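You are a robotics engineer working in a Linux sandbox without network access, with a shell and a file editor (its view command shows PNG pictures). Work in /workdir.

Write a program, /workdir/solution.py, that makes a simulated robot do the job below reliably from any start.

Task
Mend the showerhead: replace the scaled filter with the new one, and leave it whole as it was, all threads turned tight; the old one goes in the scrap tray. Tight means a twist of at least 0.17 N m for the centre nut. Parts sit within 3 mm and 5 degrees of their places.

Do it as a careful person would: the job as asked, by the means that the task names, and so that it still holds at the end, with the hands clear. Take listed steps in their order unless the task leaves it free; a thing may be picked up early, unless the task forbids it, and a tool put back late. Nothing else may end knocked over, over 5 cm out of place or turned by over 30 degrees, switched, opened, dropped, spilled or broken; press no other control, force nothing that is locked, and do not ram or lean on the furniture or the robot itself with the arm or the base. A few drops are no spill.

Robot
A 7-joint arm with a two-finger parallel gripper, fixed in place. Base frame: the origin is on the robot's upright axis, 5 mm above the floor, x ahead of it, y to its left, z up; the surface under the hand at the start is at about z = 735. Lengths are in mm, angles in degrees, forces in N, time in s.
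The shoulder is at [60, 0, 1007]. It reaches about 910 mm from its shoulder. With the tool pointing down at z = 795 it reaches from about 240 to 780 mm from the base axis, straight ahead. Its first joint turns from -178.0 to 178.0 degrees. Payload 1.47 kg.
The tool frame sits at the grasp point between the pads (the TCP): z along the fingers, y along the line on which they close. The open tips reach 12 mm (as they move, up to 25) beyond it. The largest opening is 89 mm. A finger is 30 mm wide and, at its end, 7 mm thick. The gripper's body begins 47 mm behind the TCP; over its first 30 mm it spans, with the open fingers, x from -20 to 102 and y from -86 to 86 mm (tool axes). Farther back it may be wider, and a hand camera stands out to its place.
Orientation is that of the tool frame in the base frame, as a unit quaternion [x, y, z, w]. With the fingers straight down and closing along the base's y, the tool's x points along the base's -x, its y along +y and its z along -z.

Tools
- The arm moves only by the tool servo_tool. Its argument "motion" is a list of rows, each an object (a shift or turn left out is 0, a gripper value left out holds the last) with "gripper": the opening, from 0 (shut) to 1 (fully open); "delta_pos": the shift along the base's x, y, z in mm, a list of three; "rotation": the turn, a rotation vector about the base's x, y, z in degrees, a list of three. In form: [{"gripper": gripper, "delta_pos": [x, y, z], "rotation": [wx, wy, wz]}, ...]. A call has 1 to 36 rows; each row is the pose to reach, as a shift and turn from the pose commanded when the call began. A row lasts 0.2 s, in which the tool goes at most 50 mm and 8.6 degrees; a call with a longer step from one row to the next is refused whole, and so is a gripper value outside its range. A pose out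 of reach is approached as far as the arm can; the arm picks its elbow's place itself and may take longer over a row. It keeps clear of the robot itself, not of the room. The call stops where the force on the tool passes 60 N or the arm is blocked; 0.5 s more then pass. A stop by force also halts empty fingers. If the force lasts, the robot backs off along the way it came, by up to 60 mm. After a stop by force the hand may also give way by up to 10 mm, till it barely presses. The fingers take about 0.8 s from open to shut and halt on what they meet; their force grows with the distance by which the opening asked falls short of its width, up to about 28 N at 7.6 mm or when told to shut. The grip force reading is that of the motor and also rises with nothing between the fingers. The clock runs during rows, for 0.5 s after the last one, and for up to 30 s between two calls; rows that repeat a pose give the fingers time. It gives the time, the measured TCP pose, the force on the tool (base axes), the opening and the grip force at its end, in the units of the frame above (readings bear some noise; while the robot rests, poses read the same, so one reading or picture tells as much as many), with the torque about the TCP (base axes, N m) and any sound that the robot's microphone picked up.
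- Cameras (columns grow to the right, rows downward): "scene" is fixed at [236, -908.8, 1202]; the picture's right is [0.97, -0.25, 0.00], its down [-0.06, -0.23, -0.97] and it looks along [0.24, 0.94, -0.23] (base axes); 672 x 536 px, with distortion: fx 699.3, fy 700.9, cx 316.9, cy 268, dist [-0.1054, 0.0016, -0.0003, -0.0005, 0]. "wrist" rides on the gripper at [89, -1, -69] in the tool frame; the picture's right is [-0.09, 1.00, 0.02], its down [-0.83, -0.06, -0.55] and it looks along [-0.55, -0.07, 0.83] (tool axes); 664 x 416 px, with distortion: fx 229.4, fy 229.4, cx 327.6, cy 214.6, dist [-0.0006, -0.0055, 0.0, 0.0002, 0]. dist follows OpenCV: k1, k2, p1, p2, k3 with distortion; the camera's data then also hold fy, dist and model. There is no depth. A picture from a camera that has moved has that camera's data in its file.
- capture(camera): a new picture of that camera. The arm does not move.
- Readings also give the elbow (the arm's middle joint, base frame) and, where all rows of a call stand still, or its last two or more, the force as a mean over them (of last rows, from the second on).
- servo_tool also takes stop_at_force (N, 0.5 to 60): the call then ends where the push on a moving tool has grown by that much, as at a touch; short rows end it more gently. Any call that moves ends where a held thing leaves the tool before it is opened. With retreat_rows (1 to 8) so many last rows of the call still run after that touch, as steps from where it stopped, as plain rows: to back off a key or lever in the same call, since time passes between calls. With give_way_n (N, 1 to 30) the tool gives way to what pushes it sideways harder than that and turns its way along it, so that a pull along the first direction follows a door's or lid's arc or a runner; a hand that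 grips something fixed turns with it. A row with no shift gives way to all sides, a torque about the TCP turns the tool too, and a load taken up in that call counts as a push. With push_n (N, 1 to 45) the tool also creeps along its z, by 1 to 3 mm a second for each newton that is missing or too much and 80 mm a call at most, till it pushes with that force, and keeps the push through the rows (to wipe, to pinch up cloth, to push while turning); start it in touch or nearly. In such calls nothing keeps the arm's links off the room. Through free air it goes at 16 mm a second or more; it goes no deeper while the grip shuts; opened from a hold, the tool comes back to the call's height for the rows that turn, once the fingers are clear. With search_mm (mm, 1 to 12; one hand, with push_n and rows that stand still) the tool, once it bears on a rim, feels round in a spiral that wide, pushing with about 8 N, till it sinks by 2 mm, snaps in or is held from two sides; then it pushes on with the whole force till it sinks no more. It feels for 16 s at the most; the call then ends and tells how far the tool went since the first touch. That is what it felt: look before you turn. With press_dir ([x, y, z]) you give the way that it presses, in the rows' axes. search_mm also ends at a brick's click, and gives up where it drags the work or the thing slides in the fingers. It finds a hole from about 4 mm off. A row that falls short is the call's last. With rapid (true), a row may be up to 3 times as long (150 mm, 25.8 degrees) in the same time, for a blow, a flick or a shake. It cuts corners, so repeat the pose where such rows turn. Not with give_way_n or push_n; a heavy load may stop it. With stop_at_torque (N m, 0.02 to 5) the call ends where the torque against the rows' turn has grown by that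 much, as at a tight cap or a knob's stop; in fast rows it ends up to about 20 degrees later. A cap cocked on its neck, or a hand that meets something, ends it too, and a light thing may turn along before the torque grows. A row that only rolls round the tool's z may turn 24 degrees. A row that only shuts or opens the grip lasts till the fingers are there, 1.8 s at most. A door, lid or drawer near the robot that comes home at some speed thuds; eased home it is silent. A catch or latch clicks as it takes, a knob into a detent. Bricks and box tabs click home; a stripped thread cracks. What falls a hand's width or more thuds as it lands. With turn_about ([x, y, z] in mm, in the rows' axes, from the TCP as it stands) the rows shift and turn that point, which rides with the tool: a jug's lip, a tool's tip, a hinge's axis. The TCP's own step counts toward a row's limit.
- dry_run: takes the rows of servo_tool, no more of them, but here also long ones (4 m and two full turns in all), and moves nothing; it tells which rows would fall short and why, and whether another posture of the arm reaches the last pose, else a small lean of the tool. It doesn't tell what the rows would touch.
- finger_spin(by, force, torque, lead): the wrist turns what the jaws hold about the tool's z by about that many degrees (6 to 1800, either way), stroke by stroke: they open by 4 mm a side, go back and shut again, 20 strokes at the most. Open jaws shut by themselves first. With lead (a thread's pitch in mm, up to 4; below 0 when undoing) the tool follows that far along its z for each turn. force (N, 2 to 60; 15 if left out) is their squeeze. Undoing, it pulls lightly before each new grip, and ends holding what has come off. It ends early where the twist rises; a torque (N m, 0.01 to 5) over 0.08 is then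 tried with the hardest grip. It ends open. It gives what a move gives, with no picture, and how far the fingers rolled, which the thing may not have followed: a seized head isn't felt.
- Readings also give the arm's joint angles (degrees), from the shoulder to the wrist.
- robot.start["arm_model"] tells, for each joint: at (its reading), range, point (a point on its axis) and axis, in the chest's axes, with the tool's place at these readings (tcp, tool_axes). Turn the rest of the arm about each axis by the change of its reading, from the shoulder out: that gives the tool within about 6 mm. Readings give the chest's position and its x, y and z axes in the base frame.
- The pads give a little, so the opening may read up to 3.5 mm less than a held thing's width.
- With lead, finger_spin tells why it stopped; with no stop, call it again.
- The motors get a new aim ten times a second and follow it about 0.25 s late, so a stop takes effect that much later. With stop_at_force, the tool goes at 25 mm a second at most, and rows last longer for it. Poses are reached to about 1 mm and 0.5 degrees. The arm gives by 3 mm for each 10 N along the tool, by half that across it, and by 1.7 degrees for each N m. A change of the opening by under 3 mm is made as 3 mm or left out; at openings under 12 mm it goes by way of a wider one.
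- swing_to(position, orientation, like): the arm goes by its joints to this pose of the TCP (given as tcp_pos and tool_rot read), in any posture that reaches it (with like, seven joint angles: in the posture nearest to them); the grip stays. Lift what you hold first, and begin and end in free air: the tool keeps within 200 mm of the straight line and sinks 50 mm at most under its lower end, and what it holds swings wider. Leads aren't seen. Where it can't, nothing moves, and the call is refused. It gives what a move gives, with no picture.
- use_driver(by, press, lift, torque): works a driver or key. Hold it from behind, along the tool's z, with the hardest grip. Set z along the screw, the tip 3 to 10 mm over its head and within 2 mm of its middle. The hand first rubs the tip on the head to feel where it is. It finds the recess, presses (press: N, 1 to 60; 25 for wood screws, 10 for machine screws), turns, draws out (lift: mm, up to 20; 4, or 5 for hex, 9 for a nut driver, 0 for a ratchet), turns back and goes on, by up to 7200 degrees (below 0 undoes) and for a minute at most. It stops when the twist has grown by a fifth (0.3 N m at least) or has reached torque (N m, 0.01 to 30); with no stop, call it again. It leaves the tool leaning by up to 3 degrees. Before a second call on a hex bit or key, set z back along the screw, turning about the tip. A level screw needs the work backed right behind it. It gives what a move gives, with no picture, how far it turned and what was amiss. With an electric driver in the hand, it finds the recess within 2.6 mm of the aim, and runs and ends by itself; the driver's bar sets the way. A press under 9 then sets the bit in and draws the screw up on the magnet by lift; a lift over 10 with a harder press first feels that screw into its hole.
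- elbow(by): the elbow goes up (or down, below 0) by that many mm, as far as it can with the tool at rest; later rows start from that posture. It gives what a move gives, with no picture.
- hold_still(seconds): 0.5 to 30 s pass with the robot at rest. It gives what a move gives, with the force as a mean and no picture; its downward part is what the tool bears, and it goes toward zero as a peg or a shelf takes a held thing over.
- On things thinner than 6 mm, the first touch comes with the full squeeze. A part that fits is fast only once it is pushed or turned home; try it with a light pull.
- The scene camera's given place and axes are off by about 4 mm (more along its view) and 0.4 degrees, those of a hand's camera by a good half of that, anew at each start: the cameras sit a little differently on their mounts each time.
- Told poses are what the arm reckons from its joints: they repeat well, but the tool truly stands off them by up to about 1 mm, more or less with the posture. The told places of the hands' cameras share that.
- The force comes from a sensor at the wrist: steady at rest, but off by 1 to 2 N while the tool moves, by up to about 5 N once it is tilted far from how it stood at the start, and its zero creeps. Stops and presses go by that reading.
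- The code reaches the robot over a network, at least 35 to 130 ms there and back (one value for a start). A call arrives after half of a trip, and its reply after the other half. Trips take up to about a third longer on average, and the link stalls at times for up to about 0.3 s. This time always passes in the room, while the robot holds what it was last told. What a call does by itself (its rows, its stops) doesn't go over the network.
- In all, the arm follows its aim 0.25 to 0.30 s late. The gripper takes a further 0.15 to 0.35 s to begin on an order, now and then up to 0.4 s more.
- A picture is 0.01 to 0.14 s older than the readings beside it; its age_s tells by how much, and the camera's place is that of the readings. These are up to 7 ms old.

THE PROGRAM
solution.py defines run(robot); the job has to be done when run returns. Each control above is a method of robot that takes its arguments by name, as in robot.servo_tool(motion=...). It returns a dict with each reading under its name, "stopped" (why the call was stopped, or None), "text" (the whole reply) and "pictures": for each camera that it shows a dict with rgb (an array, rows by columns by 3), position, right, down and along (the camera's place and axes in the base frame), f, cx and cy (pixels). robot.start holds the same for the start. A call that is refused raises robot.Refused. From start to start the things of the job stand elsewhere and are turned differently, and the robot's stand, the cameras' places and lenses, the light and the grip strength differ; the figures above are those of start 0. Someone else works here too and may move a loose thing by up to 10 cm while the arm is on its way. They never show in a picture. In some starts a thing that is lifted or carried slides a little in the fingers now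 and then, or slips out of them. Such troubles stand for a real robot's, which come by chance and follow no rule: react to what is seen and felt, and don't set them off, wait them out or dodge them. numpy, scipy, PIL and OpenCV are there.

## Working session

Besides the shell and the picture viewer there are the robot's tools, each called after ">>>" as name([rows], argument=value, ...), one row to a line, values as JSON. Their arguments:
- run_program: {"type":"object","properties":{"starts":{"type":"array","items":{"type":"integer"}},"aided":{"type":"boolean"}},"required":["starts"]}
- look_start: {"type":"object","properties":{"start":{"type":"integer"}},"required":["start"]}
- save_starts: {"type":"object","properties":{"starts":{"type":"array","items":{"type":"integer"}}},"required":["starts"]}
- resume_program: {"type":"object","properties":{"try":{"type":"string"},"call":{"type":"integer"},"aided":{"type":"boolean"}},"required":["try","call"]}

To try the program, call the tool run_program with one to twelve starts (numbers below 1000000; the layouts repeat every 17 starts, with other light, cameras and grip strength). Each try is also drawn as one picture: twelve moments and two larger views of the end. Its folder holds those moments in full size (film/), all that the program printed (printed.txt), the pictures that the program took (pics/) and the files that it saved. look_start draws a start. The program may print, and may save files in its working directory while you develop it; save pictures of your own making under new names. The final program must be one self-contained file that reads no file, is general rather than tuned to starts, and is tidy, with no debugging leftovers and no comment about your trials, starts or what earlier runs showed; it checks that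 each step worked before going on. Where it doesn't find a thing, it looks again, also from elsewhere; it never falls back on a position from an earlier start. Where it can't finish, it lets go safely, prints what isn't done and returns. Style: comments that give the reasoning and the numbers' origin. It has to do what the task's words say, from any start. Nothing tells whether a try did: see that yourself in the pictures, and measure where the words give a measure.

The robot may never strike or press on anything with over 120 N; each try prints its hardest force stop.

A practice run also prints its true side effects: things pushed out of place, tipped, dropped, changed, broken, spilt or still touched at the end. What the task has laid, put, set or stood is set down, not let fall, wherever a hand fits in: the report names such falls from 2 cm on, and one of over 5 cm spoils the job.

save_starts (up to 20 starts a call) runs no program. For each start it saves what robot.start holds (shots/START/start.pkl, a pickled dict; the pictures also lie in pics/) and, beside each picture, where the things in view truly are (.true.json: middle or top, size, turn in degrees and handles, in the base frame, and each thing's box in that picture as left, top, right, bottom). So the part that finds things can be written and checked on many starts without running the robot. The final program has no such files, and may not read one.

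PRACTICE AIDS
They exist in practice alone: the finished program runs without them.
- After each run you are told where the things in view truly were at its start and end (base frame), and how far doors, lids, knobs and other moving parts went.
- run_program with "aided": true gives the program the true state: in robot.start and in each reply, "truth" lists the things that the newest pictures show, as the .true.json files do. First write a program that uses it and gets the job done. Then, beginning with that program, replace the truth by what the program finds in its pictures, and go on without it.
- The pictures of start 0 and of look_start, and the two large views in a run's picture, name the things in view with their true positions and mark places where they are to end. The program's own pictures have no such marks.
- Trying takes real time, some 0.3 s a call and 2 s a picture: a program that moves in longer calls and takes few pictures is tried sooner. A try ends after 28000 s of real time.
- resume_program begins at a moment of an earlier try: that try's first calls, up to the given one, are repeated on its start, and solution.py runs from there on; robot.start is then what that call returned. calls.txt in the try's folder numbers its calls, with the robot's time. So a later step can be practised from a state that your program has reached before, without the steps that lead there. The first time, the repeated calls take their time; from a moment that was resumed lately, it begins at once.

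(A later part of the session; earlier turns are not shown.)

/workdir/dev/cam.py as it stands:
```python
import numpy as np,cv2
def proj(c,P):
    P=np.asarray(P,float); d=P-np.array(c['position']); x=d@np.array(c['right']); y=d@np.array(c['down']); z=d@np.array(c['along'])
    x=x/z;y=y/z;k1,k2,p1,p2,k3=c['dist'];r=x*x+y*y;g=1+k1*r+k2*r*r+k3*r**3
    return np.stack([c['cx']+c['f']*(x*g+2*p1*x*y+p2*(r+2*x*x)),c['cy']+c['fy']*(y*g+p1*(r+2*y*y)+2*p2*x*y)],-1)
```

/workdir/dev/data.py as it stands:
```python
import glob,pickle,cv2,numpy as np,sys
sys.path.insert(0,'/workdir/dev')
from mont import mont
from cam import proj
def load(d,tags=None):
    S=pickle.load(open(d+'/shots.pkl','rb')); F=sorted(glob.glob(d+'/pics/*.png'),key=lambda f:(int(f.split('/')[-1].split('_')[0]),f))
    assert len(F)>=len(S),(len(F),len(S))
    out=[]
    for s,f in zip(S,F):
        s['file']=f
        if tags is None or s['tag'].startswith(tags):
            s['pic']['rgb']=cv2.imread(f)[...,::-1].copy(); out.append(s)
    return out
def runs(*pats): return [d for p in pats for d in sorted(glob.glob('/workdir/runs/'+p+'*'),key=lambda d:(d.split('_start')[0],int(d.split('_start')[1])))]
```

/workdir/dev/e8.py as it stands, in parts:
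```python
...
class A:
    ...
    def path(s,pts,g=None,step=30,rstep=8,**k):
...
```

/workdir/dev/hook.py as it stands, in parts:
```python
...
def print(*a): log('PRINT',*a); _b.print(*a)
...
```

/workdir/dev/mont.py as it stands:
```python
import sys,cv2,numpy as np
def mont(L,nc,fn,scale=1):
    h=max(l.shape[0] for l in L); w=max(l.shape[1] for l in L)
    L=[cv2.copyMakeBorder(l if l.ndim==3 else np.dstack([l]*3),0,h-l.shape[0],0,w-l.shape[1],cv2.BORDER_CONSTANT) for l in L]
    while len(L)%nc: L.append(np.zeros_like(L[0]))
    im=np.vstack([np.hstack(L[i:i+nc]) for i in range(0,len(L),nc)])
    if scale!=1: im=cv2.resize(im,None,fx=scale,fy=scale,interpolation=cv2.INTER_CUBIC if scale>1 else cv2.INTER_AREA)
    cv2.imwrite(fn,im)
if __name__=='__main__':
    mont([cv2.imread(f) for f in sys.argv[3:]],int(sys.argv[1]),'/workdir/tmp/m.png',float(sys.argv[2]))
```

```bash
cd /workdir && grep -B8 -A60 'PRINT Try' runs/021_start50/mycalls.txt | grep -E 'left the tool|fit_top|spot|choose|lift' | cut -c1-200; grep -c leant runs/021_*/mycalls.txt; grep -h -E 'choose_grip|touch_head' runs/021_start33/log.txt runs/020_start16/log.txt | cut -c1-100; python3 - <<'EOF'
import sys; sys.path.insert(0,'dev')
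from data import *
S=load('runs/021_start50')
S=[s for s in S if 'look_round' in s['tag'] or 'approach/sighted' in s['tag']][-4:]
mont([cv2.imread(s['file']) for s in S],2,'tmp/m.png'); print([s['tag'] for s in S])
EOF
```

```text
549 serv lift/take 813.7 (([597.5,446.1,810.1,204.6,-16.]),([-0.3,-0.6,-0.4])) F [-0.9, -0.8, -1.6] Tz 0.03 o 37.4 j3 70.8
552 serv travel/line_up 821.5 (([572.9,389.1,830.1,62.5,-16.]),([2.5,7.8,-4.1])) F [-0.9, -0.2, -0.9] Tz 0.05 o 1.6 j3 59.5 stopped in row 8: the held thing left the tool; the commanded pose is now th
# choose_grip new filter [578.46 398.53 783.75 210.    -8.  ] roll 172
# fit_top pic40 sighted/approach new filter [579.05 407.9  769.49] off [ 3.71 11.16] k 1.000 s 0.16 true [579.0, 415.0, 789.0] tilt 90 yaw 76.0
# spot new filter (0.24226458686770813, array([505.85, 333.24, 781.49])) true [579.0, 415.0, 789.0] tilt 90 yaw 76.0
# choose_grip new filter [505.73 333.22 797.11  10.   -16.  ] roll -27
# fit_top pic43 sighted/approach new filter [504.82 334.6  781.49] off [-1.03  1.37] k 1.000 s 0.17 true [579.0, 415.0, 789.0] tilt 90 yaw 76.0
# spot new filter (0.3005369504292806, array([448.35, 259.24, 769.49])) true [579.0, 415.0, 789.0] tilt 90 yaw 76.0
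# choose_grip new filter [448.3  259.35 785.11 -70.   -16.  ] roll -104
# fit_top pic46 sighted/approach new filter [451.27 242.13 769.49] off [  2.93 -17.11] k 1.000 s 0.19 true [579.0, 415.0, 789.0] tilt 90 yaw 76.0
runs/021_start33/mycalls.txt:0
runs/021_start50/mycalls.txt:0
touch_head 831.5465383649562 (-16.0, -24.676298475079776, 35.323701524920224)
touch_head 818.1454891162695 (-16.0, -24.676298475079776, 35.323701524920224)
choose_grip spray face [504.56 442.28 829.4   34.84 -16.  ] roll -10
choose_grip spreader disc [504.89 442.51 834.05  34.84 -16.  ] roll -10
choose_grip scaled filter [504.97 442.66 821.77 -15.16 -16.  ] roll -60
choose_grip new filter [593.25 453.98 785.48 154.84  -8.  ] roll 114
choose_grip new filter [596.42 445.88 785.48 154.84  -8.  ] roll 115
choose_grip spreader disc [655.3   17.46 773.47  34.84 -16.  ] roll 33
choose_grip spray face [546.06  16.99 783.02  -5.16 -16.  ] roll -7
choose_grip centre nut [618.87 106.84 775.76  24.84 -16.  ] roll 14
touch_head 831.8465383649562 (-16.0, -35.15903215025158, 24.840967849748417)
touch_head 831.6413601349977 (0.0, -5.320084823781663, 164.67991517621834)
touch_head 818.2442985457673 (0.0, -5.320084823781663, 164.67991517621834)
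choose_grip spray face [506.7  441.89 826.27  24.69   0.  ] roll -20
choose_grip spreader disc [506.7  441.89 830.95  34.69   0.  ] roll -10
choose_grip scaled filter [506.7  441.89 818.72  24.69   0.  ] roll -20
choose_grip new filter [594.62 451.91 787.94 134.69 -24.  ] roll 94
choose_grip new filter [592.66 449.26 787.94 134.69 -24.  ] roll 95
choose_grip new filter [590.06 446.26 787.12 -50.    16.  ] roll -90
choose_grip new filter [579.49 440.43 787.12 -40.    16.  ] roll -80
choose_grip spreader disc [296.72 430.4  770.58  34.69   0.  ] roll -26
choose_grip spreader disc [354.41 433.75 770.58 -80.     0.  ] roll -136
choose_grip spreader disc [314.91 433.25 770.58   0.     0.  ] roll -60
choose_grip spray face [369.45 501.58 780.05  24.69   0.  ] roll -34
choose_grip centre nut [401.61 393.7  772.9   64.69   0.  ] roll 16
touch_head 831.641360134998 (0.0, -5.308599977100968, 164.69140002289902)
['move/take/approach/search/look_round', 'move/take/approach/sighted', 'move/take/approach/search/look_round', 'move/take/approach/search/look_round']
```

View /workdir/tmp/m.png

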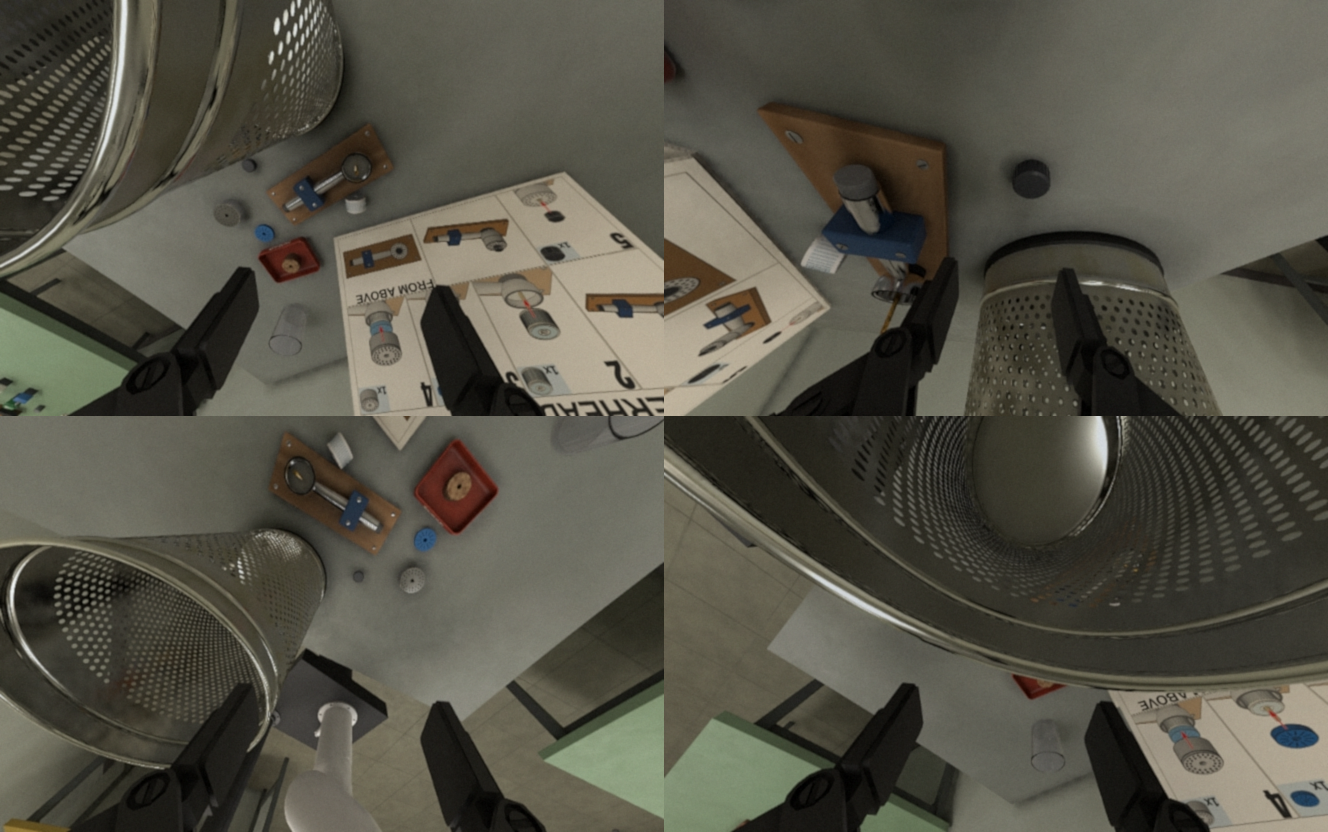

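```bash
cd /workdir && wc -l src/*.py && cat src/a_base.py
```

```text
  337 src/a_base.py
  320 src/b_room.py
  174 src/c_parts.py
  542 src/d_job.py
 1373 total
"""Replace the scaled filter of a showerhead that is clamped face up on a board.

The head is a stack on a threaded stud: filter, spreader disc, spray face and
centre nut. The program maps the table from above, calibrates the wrist camera
on the head, takes the stack apart onto free table, lays the scaled filter in
the scrap tray, rebuilds the stack with the new filter and tightens the nut.

Lengths are in mm, angles in degrees, forces in N and twists in N m.
A pose is [x, y, z, heading, lean]. The heading is the direction in which the
wrist camera stands out; the lean tips the fingers that way about their closing line.
"""
from dataclasses import dataclass

import cv2
import numpy as np
from scipy import ndimage
from scipy.optimize import least_squares
from scipy.spatial.transform import Rotation

SHOULDER = np.array([60.0, 0.0, 1007.0])
UP = np.array([0.0, 0.0, 1.0])
WIDEST, FINGER_WIDTH = 89.0, 30.0
GIVE = 0.3                  # the arm gives this far along the tool for each newton
# From arm_model: the wrist joint lies 247 behind the TCP and 76 off the tool's axis;
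# upper arm and forearm are 298 and 351 long, joint to joint; the forearm's axis passes 77 over the elbow.
WRIST_BACK, WRIST_ASIDE, UPPER_ARM, FOREARM, FOREARM_CRANK = 247.0, 76.0, 298.0, 351.0, 77.0
ARM_RADII = [50.0] + [42.0] * 7 + [80.0]        # of the wrist joint, the forearm and the elbow
ROLL_LIMIT = 158.0          # the last joint ends at 175; the rest is left for the elbow's drift


class Trouble(Exception):
    """A step has failed and its retries are used up."""


class Mishap(Trouble):
    """Something has gone wrong with a part that a new attempt can put right."""


# ---------------------------------------------------------------- geometry

def unit(angle):
    return np.array([np.cos(np.radians(angle)), np.sin(np.radians(angle))])


def direction(vector):
    return np.degrees(np.arctan2(vector[..., 1], vector[..., 0]))


def bearing(point):
    return direction(np.asarray(point)[..., :2] - SHOULDER[:2])


def distance(a, b=SHOULDER):
    """Distance in plan, by default from the shoulder."""
    return np.linalg.norm(np.asarray(a)[..., :2] - np.asarray(b)[..., :2], axis=-1)


def normalised(vector):
    return vector / np.linalg.norm(vector, axis=-1, keepdims=True)


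def wrapped(angle):
    return (angle + 180) % 360 - 180


def attitude(pose):
    heading, lean = pose[..., 3], pose[..., 4]
    return Rotation.from_euler("ZYX", np.stack([heading, -lean, np.full_like(lean, 180)], -1), degrees=True)


def raised(pose, by):
    return pose + np.multiply.outer(by, [0, 0, 1, 0, 0])


def pose_holding(in_tool, point, heading, lean):
    """The pose that brings the tool-frame point in_tool to point."""
    pose = np.array([*point, heading, lean], float)
    pose[:3] -= attitude(pose).apply(in_tool)
    return pose


def tip_reach(opening):
    """How far the tips stand beyond the TCP: they swing on 55 mm links, from 12 (open) to 25."""
    return np.sqrt(55.0 ** 2 - (opening / 2 - 9.0) ** 2) - 30.0


def tips_at(point, opening, heading, lean):
    """The pose with the fingertips either side of point. Of leaning ones, the lower corner goes there."""
    aside = np.clip(-lean, -7, 7)
    corner = (FINGER_WIDTH / 2 - abs(aside)) * abs(np.sin(np.radians(lean)))
    return pose_holding([aside, 0, tip_reach(opening)], point + corner * UP, heading, lean)


def hover(pose):
    """The pose over a grip from which the camera sees the whole part past the fingers."""
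    back = np.sin(np.radians(max(pose[4], 0))) * unit(pose[3])
    return pose + 45.0 * np.array([*-back, 1, 0, 0])


def arm_points(poses, swivel):
    """For each pose, points from the wrist joint along the forearm, and last the elbow.

    The swivel is the elbow's angle round the line from shoulder to wrist: 0 is up, 90 to the right.
    """
    axis = attitude(poses).apply(UP)
    flange, crank = poses[:, :3] - WRIST_BACK * axis, SHOULDER
    for _ in range(3):          # the wrist joint stands off toward the forearm, whose place depends on it
        outward = flange - crank
        wrist = flange - WRIST_ASIDE * normalised(outward - axis * (outward * axis).sum(axis=1, keepdims=True))
        stretch = np.linalg.norm(wrist - SHOULDER, axis=1, keepdims=True)
        line = (wrist - SHOULDER) / stretch
        upward = normalised(UP - line * line[:, 2:])
        bend = np.dstack([upward, np.cross(line, upward)]) @ unit(swivel)
        along = np.clip((UPPER_ARM ** 2 - FOREARM ** 2 + stretch ** 2) / (2 * stretch), -UPPER_ARM, UPPER_ARM)
        elbow = SHOULDER + along * line + np.sqrt(UPPER_ARM ** 2 - along ** 2) * bend
        crank = elbow + FOREARM_CRANK * bend
    return np.concatenate([np.linspace(wrist, crank, len(ARM_RADII) - 1, axis=1), elbow[:, None]], axis=1)


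def reachable(poses, swivel, spare):
    """Whether the arm gets to each pose short of full stretch, of folding up and of the last joint's end."""
    stretch = np.linalg.norm(arm_points(poses, swivel)[:, 0] - SHOULDER, axis=1)
    last_joint = bearing(poses) - poses[:, 3] + swivel / 2
    return (stretch > 200) & (stretch < UPPER_ARM + FOREARM - spare) & (np.abs(last_joint) < ROLL_LIMIT - spare)


def hand_balls(opening):
    """Balls (x, y, z in the tool frame, radius) that enclose the hand but for its fingers."""
    balls = [(93, 0, -80, 27), (60, 0, -112, 14), (-42, 0, -97, 26)]        # camera, its strut, the box behind
    balls += [(0, 0, z, 48) for z in range(-130, -291, -40)]
    for side in (-1, 1):
        balls += [(0, side * 25, -85, 38), (0, side * (opening / 4 + 47), -62, 18),
                  (0, side * (opening / 2 + 14), tip_reach(opening) - 50, 15)]
    return np.array(balls, float)


def finger_balls(opening):
    return np.array([(x, side * (opening / 2 + radius - 1), tip_reach(opening) - back, radius)
                     for x in (-9, 9) for side in (-1, 1) for back, radius in ((5, 6), (24, 9))])


# ---------------------------------------------------------------- pictures

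class View:
    """A picture with its camera. The mount is a correction to the camera's told place."""

    def __init__(self, picture, reading, mount=np.zeros(6)):
        self.picture = picture
        # Logarithms turn the unknown exposure and colour cast into mere offsets.
        self.log = np.log(np.asarray(picture["rgb"], np.float32) + 8)
        self.tcp = np.array(reading["tcp_pos"], float)
        self.tool = Rotation.from_quat(reading["tool_rot"])
        self.opening = reading["opening"]
        self.remount(mount)

    def remount(self, mount):
        """Shift (mm) and turn (degrees) the camera, in its own axes."""
        self.mount = mount
        told = np.array([self.picture[key] for key in ("right", "down", "along")], float)
        self.eye = np.asarray(self.picture["position"], float) + mount[:3] @ told
        self.axes = Rotation.from_rotvec(mount[3:], degrees=True).as_matrix() @ told

    def project(self, points):
        """Pixels of base-frame points; points outside the lens's field land far off the picture."""
        picture = self.picture
        local = (np.asarray(points) - self.eye) @ self.axes.T
        depth = np.maximum(local[..., 2], 1e-3)
        x, y = local[..., 0] / depth, local[..., 1] / depth
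        r2 = x * x + y * y
        k1, k2, p1, p2, k3 = picture.get("dist", np.zeros(5))
        gain = 1 + r2 * (k1 + r2 * (k2 + r2 * k3))
        column = picture["cx"] + picture["f"] * (x * gain + 2 * p1 * x * y + p2 * (r2 + 2 * x * x))
        row = picture["cy"] + picture.get("fy", picture["f"]) * (y * gain + 2 * p2 * x * y + p1 * (r2 + 2 * y * y))
        # Beyond the picture's corners the distortion polynomial folds back.
        corner = np.hypot(*self.log.shape[:2]) / 2 / picture["f"]
        return np.where((r2 < (1.15 * corner) ** 2)[..., None], np.stack([column, row], -1), -1e4)

    def rays(self, pixels):
        picture = self.picture
        lens = np.array([[picture["f"], 0, picture["cx"]], [0, picture.get("fy", picture["f"]), picture["cy"]], UP])
        flat = cv2.undistortPoints(np.array(pixels, float)[:, None], lens, np.array(picture.get("dist", np.zeros(5))))
        return normalised(np.column_stack([flat[:, 0], np.ones(len(flat))]) @ self.axes)

    def sample(self, points, image=None):
        """The image's values at a 2-D array of base-frame points; NaN outside the picture."""
        return cv2.remap(self.log if image is None else image, self.project(points).astype(np.float32), None,
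                         cv2.INTER_LINEAR, borderValue=(np.nan,) * 4)

    def hand_mask(self):
        """The pixels that the gripper's body, the fingers and their links cover, with 3 mm to spare."""
        inner, tip = self.opening / 2, tip_reach(self.opening)
        # Each piece is an outline in the tool's y and z, with its half width in x.
        pieces = [(40, [(-46, -50), (46, -50), (-50, -75), (50, -75)])]
        for side in (-1, 1):
            finger = [(inner - 3, tip + 3), (inner + 11, tip + 3), (inner + 20, tip - 45), (inner - 3, tip - 45)]
            links = [(inner, tip - 42), (inner + 20, tip - 44), (inner / 2 + 54, -58), (70, -75), (5, -75)]
            pieces += [(16, np.multiply(finger, (side, 1))), (20, np.multiply(links, (side, 1)))]
        mask = np.zeros(self.log.shape[:2], np.uint8)
        for half, outline in pieces:
            corners = self.tcp + self.tool.apply([(x, y, z) for x in (-half, half) for y, z in outline])
            local = (corners - self.eye) @ self.axes.T
            pixels = self.picture["f"] * local[:, :2] / local[:, 2:] + [self.picture["cx"], self.picture["cy"]]
            cv2.fillConvexPoly(mask, cv2.convexHull(pixels.astype(np.int32)), 1)
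        return mask > 0


def plane(centre, half, cell, z):
    """A level square grid of points round centre, indexed [x, y]."""
    steps = np.arange(-half, half + cell / 2, cell)
    x, y = np.meshgrid(centre[0] + steps, centre[1] + steps, indexing="ij")
    return np.dstack([x, y, np.full_like(x, z)])


# ---------------------------------------------------------------- moving

class Arm:
    """Moves to absolute poses by keeping track of the pose that was last commanded."""

    def __init__(self, robot):
        self.robot = robot
        self.reading = robot.start
        self.mount, self.swivel = np.zeros(6), 0.0
        # Joints 1, 3 and 5 share the bearing, so the last joint tells on which turn the heading is.
        self.pose = np.array([0, 0, 0, bearing(self.tcp) - self.reading["joint angles"][6], 0.0])
        self.take_measured_pose()

    @property
    def tcp(self):
        return np.array(self.reading["tcp_pos"], float)

    @property
    def tool(self):
        return Rotation.from_quat(self.reading["tool_rot"])

    @property
    def opening(self):
        return self.reading["opening"]

    @property
    def twist(self):
        """The tightening twist on what is held. It tells only right after a turn: at rest the pads creep."""
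        return self.reading["torque"][2]

    def take_measured_pose(self):
        self.turn = self.tool
        x_axis = self.turn.apply([1, 0, 0])
        heading = self.pose[3] + wrapped(direction(x_axis) - self.pose[3])
        self.pose = np.array([*self.tcp, heading, np.degrees(np.arcsin(x_axis[2]))])

    def go(self, *poses, grip=None, step=30.0, turn=8.0, **options):
        """Go through the poses in straight lines, by step and turn a row. Tells whether it got through."""
        rows, last = [], self.pose
        for pose in np.array(poses, float):
            change = pose - last
            count = int(max(np.linalg.norm(change[:3]) / step, np.hypot(*change[3:]) / turn) - 1e-6) + 1
            rows.extend(np.linspace(last, pose, count + 1)[1:])
            last = pose
        while rows:
            self.keep_elbow()
            count = min(10 if self.swivel else 36, len(rows))
            while np.hypot(*(rows[count - 1] - self.pose)[3:]) > 175:     # a rotation vector ends at 180
                count -= 1
            if not self._send(np.array(rows[:count]), grip, options):
                return False
            rows = rows[count:]
        return True

    def _send(self, rows, grip, options):
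        motion = [{"delta_pos": (row[:3] - self.pose[:3]).tolist(),
                   "rotation": (attitude(row) * self.turn.inv()).as_rotvec(degrees=True).tolist()} for row in rows]
        if grip is not None:
            for row in motion:
                row["gripper"] = float(np.clip(grip / WIDEST, 0, 1))
        self.reading = self.robot.servo_tool(motion=motion, **options)
        stopped, text = self.reading["stopped"], self.reading["text"]
        if stopped and "on the row's line" in text:
            line = np.vstack([np.linspace(a, b, 100) for a, b in zip([self.pose, *rows], rows)])
            self.pose = line[np.argmin(np.linalg.norm(line[:, :3] - self.tcp, axis=1))]
        elif "push_n" in options:
            self.take_measured_pose()
            self.pose[2] -= GIVE * options["push_n"]
            return not stopped
        elif stopped or "out of reach" in text or np.linalg.norm(rows[-1, :3] - self.tcp) > 12:
            self.take_measured_pose()
            return False
        else:
            self.pose = rows[-1]
        self.turn = attitude(self.pose)
        return not stopped

    def keep_elbow(self):
        """The elbow wanders off as the hand moves and rolls; bring it back to its height."""
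        by = arm_points(self.pose[None], self.swivel)[0, -1, 2] - self.reading["elbow"][2]
        if abs(by) > (15 if self.swivel else 25):
            self.reading = self.robot.elbow(by=float(by))

    def grip(self, opening):
        self.go(self.pose, grip=opening)

    def feel(self, pose, force=4.0, step=1.5):
        """Creep toward the pose. Tells whether something was touched on the way."""
        return not self.go(pose, step=step, stop_at_force=force)

    def look(self):
        """A wrist picture, taken at rest: pictures are older than the readings beside them."""
        self.reading = self.robot.hold_still(seconds=0.5)
        return View(self.robot.capture(camera="wrist")["pictures"]["wrist"], self.reading, self.mount)

    def roll_to(self, pose, turn=20.0, **options):
        """Turn on the spot. Only an upright hand that doesn't shift may take long rows."""
        if abs(pose[4]) > 1:
            return self.go(pose, **options)
        self.go([*pose[:3], self.pose[3], 0])
        return self.go([*pose[:4], 0], turn=turn, **options)

    def upward_force(self):
        return self.robot.hold_still(seconds=0.5)["contact_force"][2]

    def circle_to(self, pose):
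        """Go to the pose on an arc round the shoulder, which keeps the last joint in its range."""
        ends = [[distance(p), bearing(p), *p[2:]] for p in (self.pose, pose)]
        count = int(abs(ends[1][1] - ends[0][1]) / 10) + 2
        return self.go(*[[*(SHOULDER[:2] + q[0] * unit(q[1])), *q[2:]] for q in np.linspace(*ends, count)[1:]])

    def swing_to(self, pose):
        """Go to a high pose and end with the elbow up, a little to the side of the swivel."""
        like = np.array([bearing(pose), 15, 0, 65, 0, 100, bearing(pose) - pose[3]])
        like += np.sign(self.swivel) * np.array([-45, 0, 60, 0, -30, 0, 15])
        try:
            self.reading = self.robot.swing_to(position=pose[:3].tolist(), like=like.tolist(),
                                               orientation=attitude(pose).as_quat().tolist())
            self.pose = pose
            self.take_measured_pose()
        except self.robot.Refused:
            self.circle_to(pose)
```

```bash
cd /workdir && cat src/b_room.py
```

```text
# ---------------------------------------------------------------- the room

# The rig at its middling size, from the stud: along the handle, across it, and above the table.
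BOARD_ALONG, BOARD_ACROSS, BOARD_TOP = (-58.0, 192.0), 47.5, 12.0
CLAMP_ALONG, CLAMP_ACROSS, CLAMP_TOP = (90.0, 126.0), 31.0, 45.0
HANDLE_END, BODY_TOP, FACE_TOP, STUD_TOP = 175.0, 50.0, 77.0, 86.0
TRAY_SIZE, TRAY_RIM, TRAY_FLOOR = (126.0, 96.0), 25.0, 4.0
TABLE_GUESS = 742.0         # the table's height to within 15 mm
TALLEST, BIN_RADIUS, TALLEST_BOTTLE = 365.0, 100.0, 275.0         # a waste bin's sizes and a spray bottle's
MARGIN = 16.0               # the clearance aimed at: the map's cell and the arm's corner cutting
LEANS = (0.0, -8.0, 8.0, -16.0, 16.0, -24.0, 24.0)


def ramp(value, low, high):
    return np.clip((value - low) / (high - low), 0, 1)


def table_grey(views):
    """The log colour of the grey table, less its brightness: it fills most of what the arm reaches."""
    grid = plane(SHOULDER, 800, 10, TABLE_GUESS)
    span = np.linalg.norm(grid[..., :2] - SHOULDER[:2], axis=-1)
    zone = (span > 400) & (span < 750) & (grid[..., 0] > 330)
    colours = np.vstack([view.sample(grid, np.where(view.hand_mask()[..., None], np.nan, view.log))[zone]
                         for view in views])
    return np.nanmedian(colours - colours.mean(axis=1, keepdims=True), axis=0)


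def tints(view, grey):
    """Per pixel, how much it looks like wood, the clamp's blue and the tray's red; NaN on the hand."""
    log = cv2.GaussianBlur(view.log, (0, 0), 0.8) - grey
    red, blue = log[..., 0] - log[..., 1], log[..., 2] - log[..., 1]
    wood = ramp(red - blue, 0.2, 0.4) * ramp(red + blue, 0.35, 0.15) * ramp(red, 0.03, 0.12)
    layers = np.dstack([wood, ramp(blue - red, 0.15, 0.35), ramp(red, 0.3, 0.5) * ramp(red + blue, 0.15, 0.35)])
    layers[view.hand_mask()] = np.nan
    return layers.astype(np.float32)


def agreed(views, images, grid):
    """The mean over the views at each grid point. Only what lies at the grid's height adds up."""
    samples = np.array([view.sample(grid, image) for view, image in zip(views, images)])
    count = np.isfinite(samples).sum(axis=0)
    return np.nansum(samples, axis=0) / np.maximum(count, min(2, len(views))).astype(np.float32)


def in_box(points, origin, angle, along, across):
    """Which points lie in a level rectangle, given from origin along and across the angle."""
    offset = points[..., :2] - origin[:2]
    u, v = offset @ unit(angle), offset @ unit(angle + 90)
    return (u >= along[0]) & (u <= along[1]) & (np.abs(v) <= across)


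def share(layer, shape):
    """For each place, the layer's mean under the shape."""
    return cv2.filter2D(layer, -1, shape.astype(np.float32) / shape.sum(), borderType=cv2.BORDER_CONSTANT)


def find_rig(views, grey):
    """The stud's rough place and the handle's direction: a wooden board with a blue clamp. Else None."""
    cell, middle = 5.0, (300.0, 0.0)
    layers = [tints(view, grey) for view in views]
    grid = plane(middle, 800, cell, TABLE_GUESS + BOARD_TOP)
    wood = agreed(views, layers, grid)[..., 0]
    blue = agreed(views, layers, plane(middle, 800, cell, TABLE_GUESS + CLAMP_TOP))[..., 1]
    local, zero, best = plane((0, 0), 230, cell, 0), np.zeros(2), (0.0,)
    for angle in range(0, 360, 3):
        board = in_box(local, zero, angle, BOARD_ALONG, BOARD_ACROSS)
        around = in_box(local, zero, angle, np.add(BOARD_ALONG, (-20, 20)), BOARD_ACROSS + 20) & ~board
        clamp = in_box(local, zero, angle, CLAMP_ALONG, CLAMP_ACROSS)
        bare = board & ~clamp & ~in_box(local, zero, angle, (-30, HANDLE_END), 22)
        score = (share(wood, bare) - share(wood, around)) * share(blue, clamp)
        peak = np.unravel_index(score.argmax(), score.shape)
        if score[peak] > best[0]:
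            best = (score[peak], grid[peak][:2], angle)
    return best[1:] if best[0] > 0.12 else None


def find_tray(views, grey, middle, half, table):
    """The tray's middle and the direction of its length: a red rectangle. Else None."""
    cell = 3.0
    grid = plane(middle, half, cell, table + 0.7 * TRAY_RIM)
    red = agreed(views, [tints(view, grey) for view in views], grid)[..., 2]
    local, zero, best = plane((0, 0), 105, cell, 0), np.zeros(2), (0.0,)
    length, width = np.divide(TRAY_SIZE, 2)
    for angle in range(0, 180, 4):
        inside = in_box(local, zero, angle, (-length, length), width)
        around = in_box(local, zero, angle, (-length - 15, length + 15), width + 15) & ~inside
        score = share(red, inside) - share(red, around)
        peak = np.unravel_index(score.argmax(), score.shape)
        if score[peak] > best[0]:
            best = (score[peak], grid[peak][:2], angle)
    return best[1:] if best[0] > 0.45 else None


def bare_table(view, grey):
    """1 where a pixel shows bare table, 0 where it shows anything else, NaN on the hand.

    The table is even and shades softly, so things tell themselves by their colour or by sharp
    edges. A clear glass shows only by its edges, hence the low bar, set by the picture's grain.
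    """
    hand = view.hand_mask()
    light = view.log.mean(axis=2)
    fine = cv2.GaussianBlur(light, (0, 0), 0.8) - cv2.GaussianBlur(light, (0, 0), 1.8)
    energy = np.sqrt(cv2.GaussianBlur(fine * fine, (0, 0), 1.2))
    tint = cv2.GaussianBlur(view.log, (0, 0), 1.2) - grey
    tint = np.hypot(tint[..., 0] - tint[..., 1], tint[..., 2] - tint[..., 1])
    labels, _ = ndimage.label((energy > max(2.6 * np.percentile(energy[~hand], 35), 0.007)) | (tint > 0.12))
    even = ~hand & ((labels == 0) | (np.bincount(labels.ravel())[labels] < 25))        # such specks are grain
    # A white flank is even too, but fenced in: only wide areas count, and no gap under 12 pixels joins them.
    labels, _ = ndimage.label(ndimage.distance_transform_edt(even) > 6)
    wide = (labels > 0) & (np.bincount(labels.ravel())[labels] > 0.08 * view.picture["f"] ** 2)
    return np.where(hand, np.nan, ndimage.binary_dilation(wide, iterations=12, mask=even)).astype(np.float32)


def carve(views, masks, grid):
    """The height of what stands on each cell of a grid on the table.

    A point is empty if bare table is seen through it. A fifth of the views must say so,
    since a single one may miss a pale flank.
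    """
    heights, standing = np.zeros(grid.shape[:2]), np.ones(grid.shape[:2], bool)
    for height in np.arange(8.0, TALLEST, 8.0):
        seen = np.array([view.sample(grid + height * UP, mask) for view, mask in zip(views, masks)])
        standing &= (seen > 0.8).sum(axis=0) <= 0.2 * np.isfinite(seen).sum(axis=0)
        heights[standing] = height + 8
    return heights


def patch_radius(mask):
    """For each cell, the radius in cells of a circle as large as the patch that it belongs to."""
    labels, _ = ndimage.label(mask)
    return np.sqrt(np.bincount(labels.ravel())[labels] / np.pi)


def off_the_table(occupied, grid, stud, handle):
    """The cells on the robot's side of the table's edge, which runs along the board some 30 cm before it."""
    ahead = unit(handle + 90) * np.sign(unit(handle + 90) @ (stud - SHOULDER)[:2])
    before = (stud - grid)[..., :2] @ ahead

    def step(edge):
        return occupied[np.abs(before - edge - 12) < 12].mean() - occupied[np.abs(before - edge + 12) < 12].mean()

    return before > max(range(280, 380, 6), key=step) - 20


def matched_points(views):
    """The places of the printed details that neighbouring views have in common."""
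    sift, points = cv2.SIFT_create(contrastThreshold=0.015), [np.zeros((0, 3))]
    found = [sift.detectAndCompute(np.asarray(view.picture["rgb"], np.uint8), np.uint8(~view.hand_mask()))
             for view in views]
    for a, b, (keys_a, looks_a), (keys_b, looks_b) in zip(views, views[1:], found, found[1:]):
        if keys_a and keys_b:
            pairs = cv2.BFMatcher(crossCheck=True).match(looks_a, looks_b)
            from_a = a.rays([keys_a[pair.queryIdx].pt for pair in pairs])
            from_b = b.rays([keys_b[pair.trainIdx].pt for pair in pairs])
            normal, base = np.cross(from_a, from_b), b.eye - a.eye
            along = (np.cross(base, from_b) * normal).sum(axis=1) / (normal ** 2).sum(axis=1)
            points.append((a.eye + along[:, None] * from_a)[np.abs(normalised(normal) @ base) < 4])
    return np.vstack(points)


def leaflet_height(views, grid):
    """The height of the leaflet's leaning face over each cell of a grid on the table; inf elsewhere.

    No view sees table through the air over it, so by its outline alone it would be a wall.
    """
    points = matched_points(views) - grid[0, 0, 2] * UP
    points = points[(points[:, 2] > 15) & (points[:, 2] < TALLEST)]
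    rows, best = np.column_stack([points[:, :2], np.ones(len(points))]), np.zeros(len(points), bool)
    chance = np.random.default_rng(0)
    for _ in range(600 if len(points) > 3 else 0):
        three = chance.choice(len(points), 3, replace=False)
        face = np.linalg.lstsq(rows[three], points[three, 2], rcond=None)[0]
        on_face = np.abs(rows @ face - points[:, 2]) < 8
        if 0.7 < np.hypot(*face[:2]) < 3 and on_face.sum() > best.sum():
            best = on_face
    if best.sum() < 40:
        return np.full(grid.shape[:2], np.inf)
    face = np.linalg.lstsq(rows[best], points[best, 2], rcond=None)[0]
    across = unit(direction(face) + 90)
    left, right = np.percentile(points[best, :2] @ across, (1, 99)) + [-60, 60]       # its blank margins
    height, sideways = grid[..., :2] @ face[:2] + face[2], grid[..., :2] @ across
    return np.where((height > -70) & (sideways > left) & (sideways < right), np.maximum(height, 0) + 8, np.inf)


class Room:
    """What stands round the head, and the ways that the hand has among it."""
    CELL = 6.0

    def __init__(self, arm, views, grey, table, stud, handle, tray, parts):
        self.arm, self.table, self.stud, self.parts = arm, table, stud, parts
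        self.caution = 0.0          # how much higher ways go since the arm met something that the map lacks
        self.grid = grid = plane(stud, 480, self.CELL, self.table)
        carved = carve(views, [bare_table(view, grey) for view in views], grid)
        # Carving roofs wide things over and bridges narrow gaps, so known things get their own shapes.
        board = in_box(grid, stud, handle, np.add(BOARD_ALONG, (-4, 8)), BOARD_ACROSS + 4)
        known = board | self.under_tray(tray)
        for part in parts:
            known |= distance(grid, part.place) < part.radius
        beside = ndimage.distance_transform_edt(~known) * self.CELL
        floor = off_the_table(carved > 0, grid, stud, handle)
        things = (carved > 0) & (beside > 14) & ~floor
        things &= (beside > 40) | ndimage.binary_dilation(things & (beside > 40), iterations=5)
        # Outlines lose a thing's narrow top and pale spots: fill it out to its full height.
        carved = ndimage.maximum_filter(carved * things, 13)
        things = ndimage.binary_closing(things, iterations=3) & (beside > 14) | things
        # A bin's grey bottom passes for table. Only a thing that wide can be taller than a bottle.
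        hollow = ndimage.binary_fill_holes(things | floor) & ~things & ~floor
        hollow &= (patch_radius(hollow) * self.CELL < BIN_RADIUS) & (beside > 40)
        things = ndimage.binary_dilation(things | hollow)
        wide = (patch_radius(things) * self.CELL > 0.8 * BIN_RADIUS) | (distance(grid, stud) > 400)     # or cut off
        wide &= ndimage.distance_transform_edt(things | floor) * self.CELL > 20        # less its shadow
        carved = np.minimum(np.where(hollow, TALLEST, carved), np.where(wide, TALLEST, TALLEST_BOTTLE))
        self.fixed = np.minimum(carved * things, leaflet_height(views, grid))
        for region, top in ((floor, TRAY_RIM),          # a low kerb, so that nothing is set down there
                            (board, BOARD_TOP), (in_box(grid, stud, handle, (0, HANDLE_END), 18), CLAMP_TOP),
                            (in_box(grid, stud, handle, CLAMP_ALONG, CLAMP_ACROSS + 4), CLAMP_TOP),
                            (distance(grid, stud) < 29, BODY_TOP), (distance(grid, stud) < 8, STUD_TOP)):
            self.fixed[region] = top
        self.place_tray(tray)

    def under_tray(self, tray):
        length, width = np.divide(TRAY_SIZE, 2)
        return in_box(self.grid, *tray, (-length, length), width)

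    def place_tray(self, tray):
        """Enter the tray, and tabulate the distance to the nearest thing: below 0 inside one."""
        self.tray = tray
        under = self.under_tray(tray)
        self.heights = np.maximum(self.fixed, np.where(ndimage.binary_erosion(under), TRAY_FLOOR, TRAY_RIM * under))
        solid = self.heights[..., None] > np.arange(0, TALLEST + 120, self.CELL)
        outside, inside = ndimage.distance_transform_edt(~solid), ndimage.distance_transform_edt(solid)
        self.field = self.CELL * np.where(solid, 0.5 - inside, outside - 0.5).astype(np.float32)

    def at(self, layer, points):
        """A map layer's values under the points."""
        index = np.moveaxis(points[..., :2] - self.grid[0, 0, :2], -1, 0) / self.CELL
        return ndimage.map_coordinates(layer, index, order=0, mode="nearest")

    def gaps(self, poses, balls, but=None):
        """For each pose, the clearance of each ball and of the arm from all things but the given part."""
        centres = poses[:, None, :3] + np.einsum("nij,kj->nki", attitude(poses).as_matrix(), balls[:, :3])
        centres = np.concatenate([centres, arm_points(poses, self.arm.swivel)], axis=1)
        index = np.moveaxis(centres - self.grid[0, 0], -1, 0) / self.CELL
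        gaps = ndimage.map_coordinates(self.field, index, order=1, cval=1e3)
        for part in self.parts:
            if part is not but and part.place is not None:
                aside, above = distance(centres, part.place) - part.radius, centres[..., 2] - part.place[2]
                gaps = np.minimum(gaps, np.maximum(aside, above))
        return gaps - np.append(balls[:, 3], ARM_RADII)

    def crowding(self, poses, balls, but=None, spare=16.0):
        """For each pose, the squared shortfall of clearance; out of reach counts as far worse."""
        flat = np.reshape(poses, (-1, 5))
        cost = (np.maximum(MARGIN - self.gaps(flat, balls, but), 0) ** 2).sum(axis=1)
        cost += 1e6 * ~reachable(flat, self.arm.swivel, spare)
        return cost.reshape(np.shape(poses)[:-1])

    def grip_heading(self, part, place, lean, liked):
        """The cost and the heading of the best way to have the open fingers round the part at place."""
        headings = bearing(place) + wrapped(liked + np.arange(0, 360, 10.0) - bearing(place))
        poses = [part.grip_pose(place, heading, lean) for heading in headings]
        balls = hand_balls(part.opening)
        if distance(place, self.stud) > 10:         # on the stud the fingers are meant to be close
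            balls = np.vstack([balls, finger_balls(part.opening)])
        cost = self.crowding(poses, balls, part) + 0.15 * np.abs(wrapped(headings - liked))
        return cost.min(), headings[cost.argmin()]

    def sweep(self, nut, lean):
        """The cost and the two end headings of the best stroke for turning the nut; long ones save regrips."""
        headings = bearing(self.stud) + np.arange(-140, 141, 10.0)
        poses = [nut.grip_pose(self.stud + nut.seat * UP, heading, lean) for heading in headings]
        cost = self.crowding(poses, hand_balls(nut.opening), nut) + 0.1 * np.abs(headings - headings.mean())
        return min((cost[first:last + 1].max() + 170 - 10 * (last - first), headings[first], headings[last])
                   for first in range(len(cost)) for last in range(first + 6, min(first + 18, len(cost))))

    def way(self, start, end, balls):
        """Poses from start to end that keep clear and, in case something slips, as low as they can."""
        ways, middle = [], (start + end) / 2
        aside = unit(direction(end - start) + 90) * min(1.0, distance(start, end) / 150)
        levels = min(start[2], end[2]) + np.arange(0, TALLEST + 80, 8.0)
        lifting = 0.2 * np.abs(levels - levels[0] - self.caution)
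        for swerve in (0, -70, 70, -150, 150):
            for heading in (middle[3], start[3], end[3]):
                via = np.array([*(middle[:2] + swerve * aside), 0, heading, middle[4]])
                count = int(max(distance(start, via) / 12, abs(end[3] - start[3]) / 14)) + 2
                line = np.vstack([np.linspace(start, via, count), np.linspace(via, end, count)[1:]]) * [1, 1, 0, 1, 1]
                costs = self.crowding(raised(line[:, None], levels), balls, spare=7) + lifting
                # Rise before a thing and sink after it, and don't dip between two.
                level = ndimage.maximum_filter1d(costs.argmin(axis=1), 3)
                level = np.minimum(np.maximum.accumulate(level), np.maximum.accumulate(level[::-1])[::-1])
                points = np.arange(len(line))
                level = np.where(costs[points, level] < 1e6, level, costs.argmin(axis=1))
                cost = costs[points, level].max() + 0.15 * abs(swerve)
                ways.append((cost, [*raised(line, levels[level]), end]))
                if cost < 0.2 * (max(start[2], end[2]) + 40 - levels[0]):       # as good as it gets
                    return ways[-1][1]
        return min(ways, key=lambda way: way[0])[1]

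    def parking_place(self, part, lean, liked, shunned):
        """Where the part's top goes on open table near the head, and the heading for it."""
        room = ndimage.distance_transform_edt(self.heights == 0) * self.CELL
        for place in shunned + [other.place for other in self.parts if other.place is not None]:
            room = np.minimum(room, distance(self.grid, place) - 30)
        # Well inside the reach, so that the part can still be had if someone moves it.
        span = distance(self.grid)
        cost = (distance(self.grid, self.stud) + 4 * np.maximum(part.radius + 45 - room, 0)
                + 2 * np.maximum(np.abs(span - 530) - 80, 0) + np.where(room < part.radius + 12, np.inf, 0))
        cost, grid, choices = cost[::3, ::3].ravel(), self.grid[::3, ::3].reshape(-1, 3), []
        upright = np.column_stack([grid + 30 * UP, bearing(grid), np.zeros(len(grid))])
        cost += self.crowding(upright, np.zeros((0, 4)))        # the arm alone, to draw up a short list
        for index in np.argsort(cost)[:60]:
            place = np.append(grid[index, :2], self.table + part.height)
            crowding, heading = self.grip_heading(part, place, lean, liked)
            choices.append((cost[index] + crowding, place, heading))
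        cost, place, heading = min(choices, key=lambda choice: choice[0])
        if cost > 1e4:
            raise Trouble(f"there is no free table for the {part.name}")
        return place, heading
```

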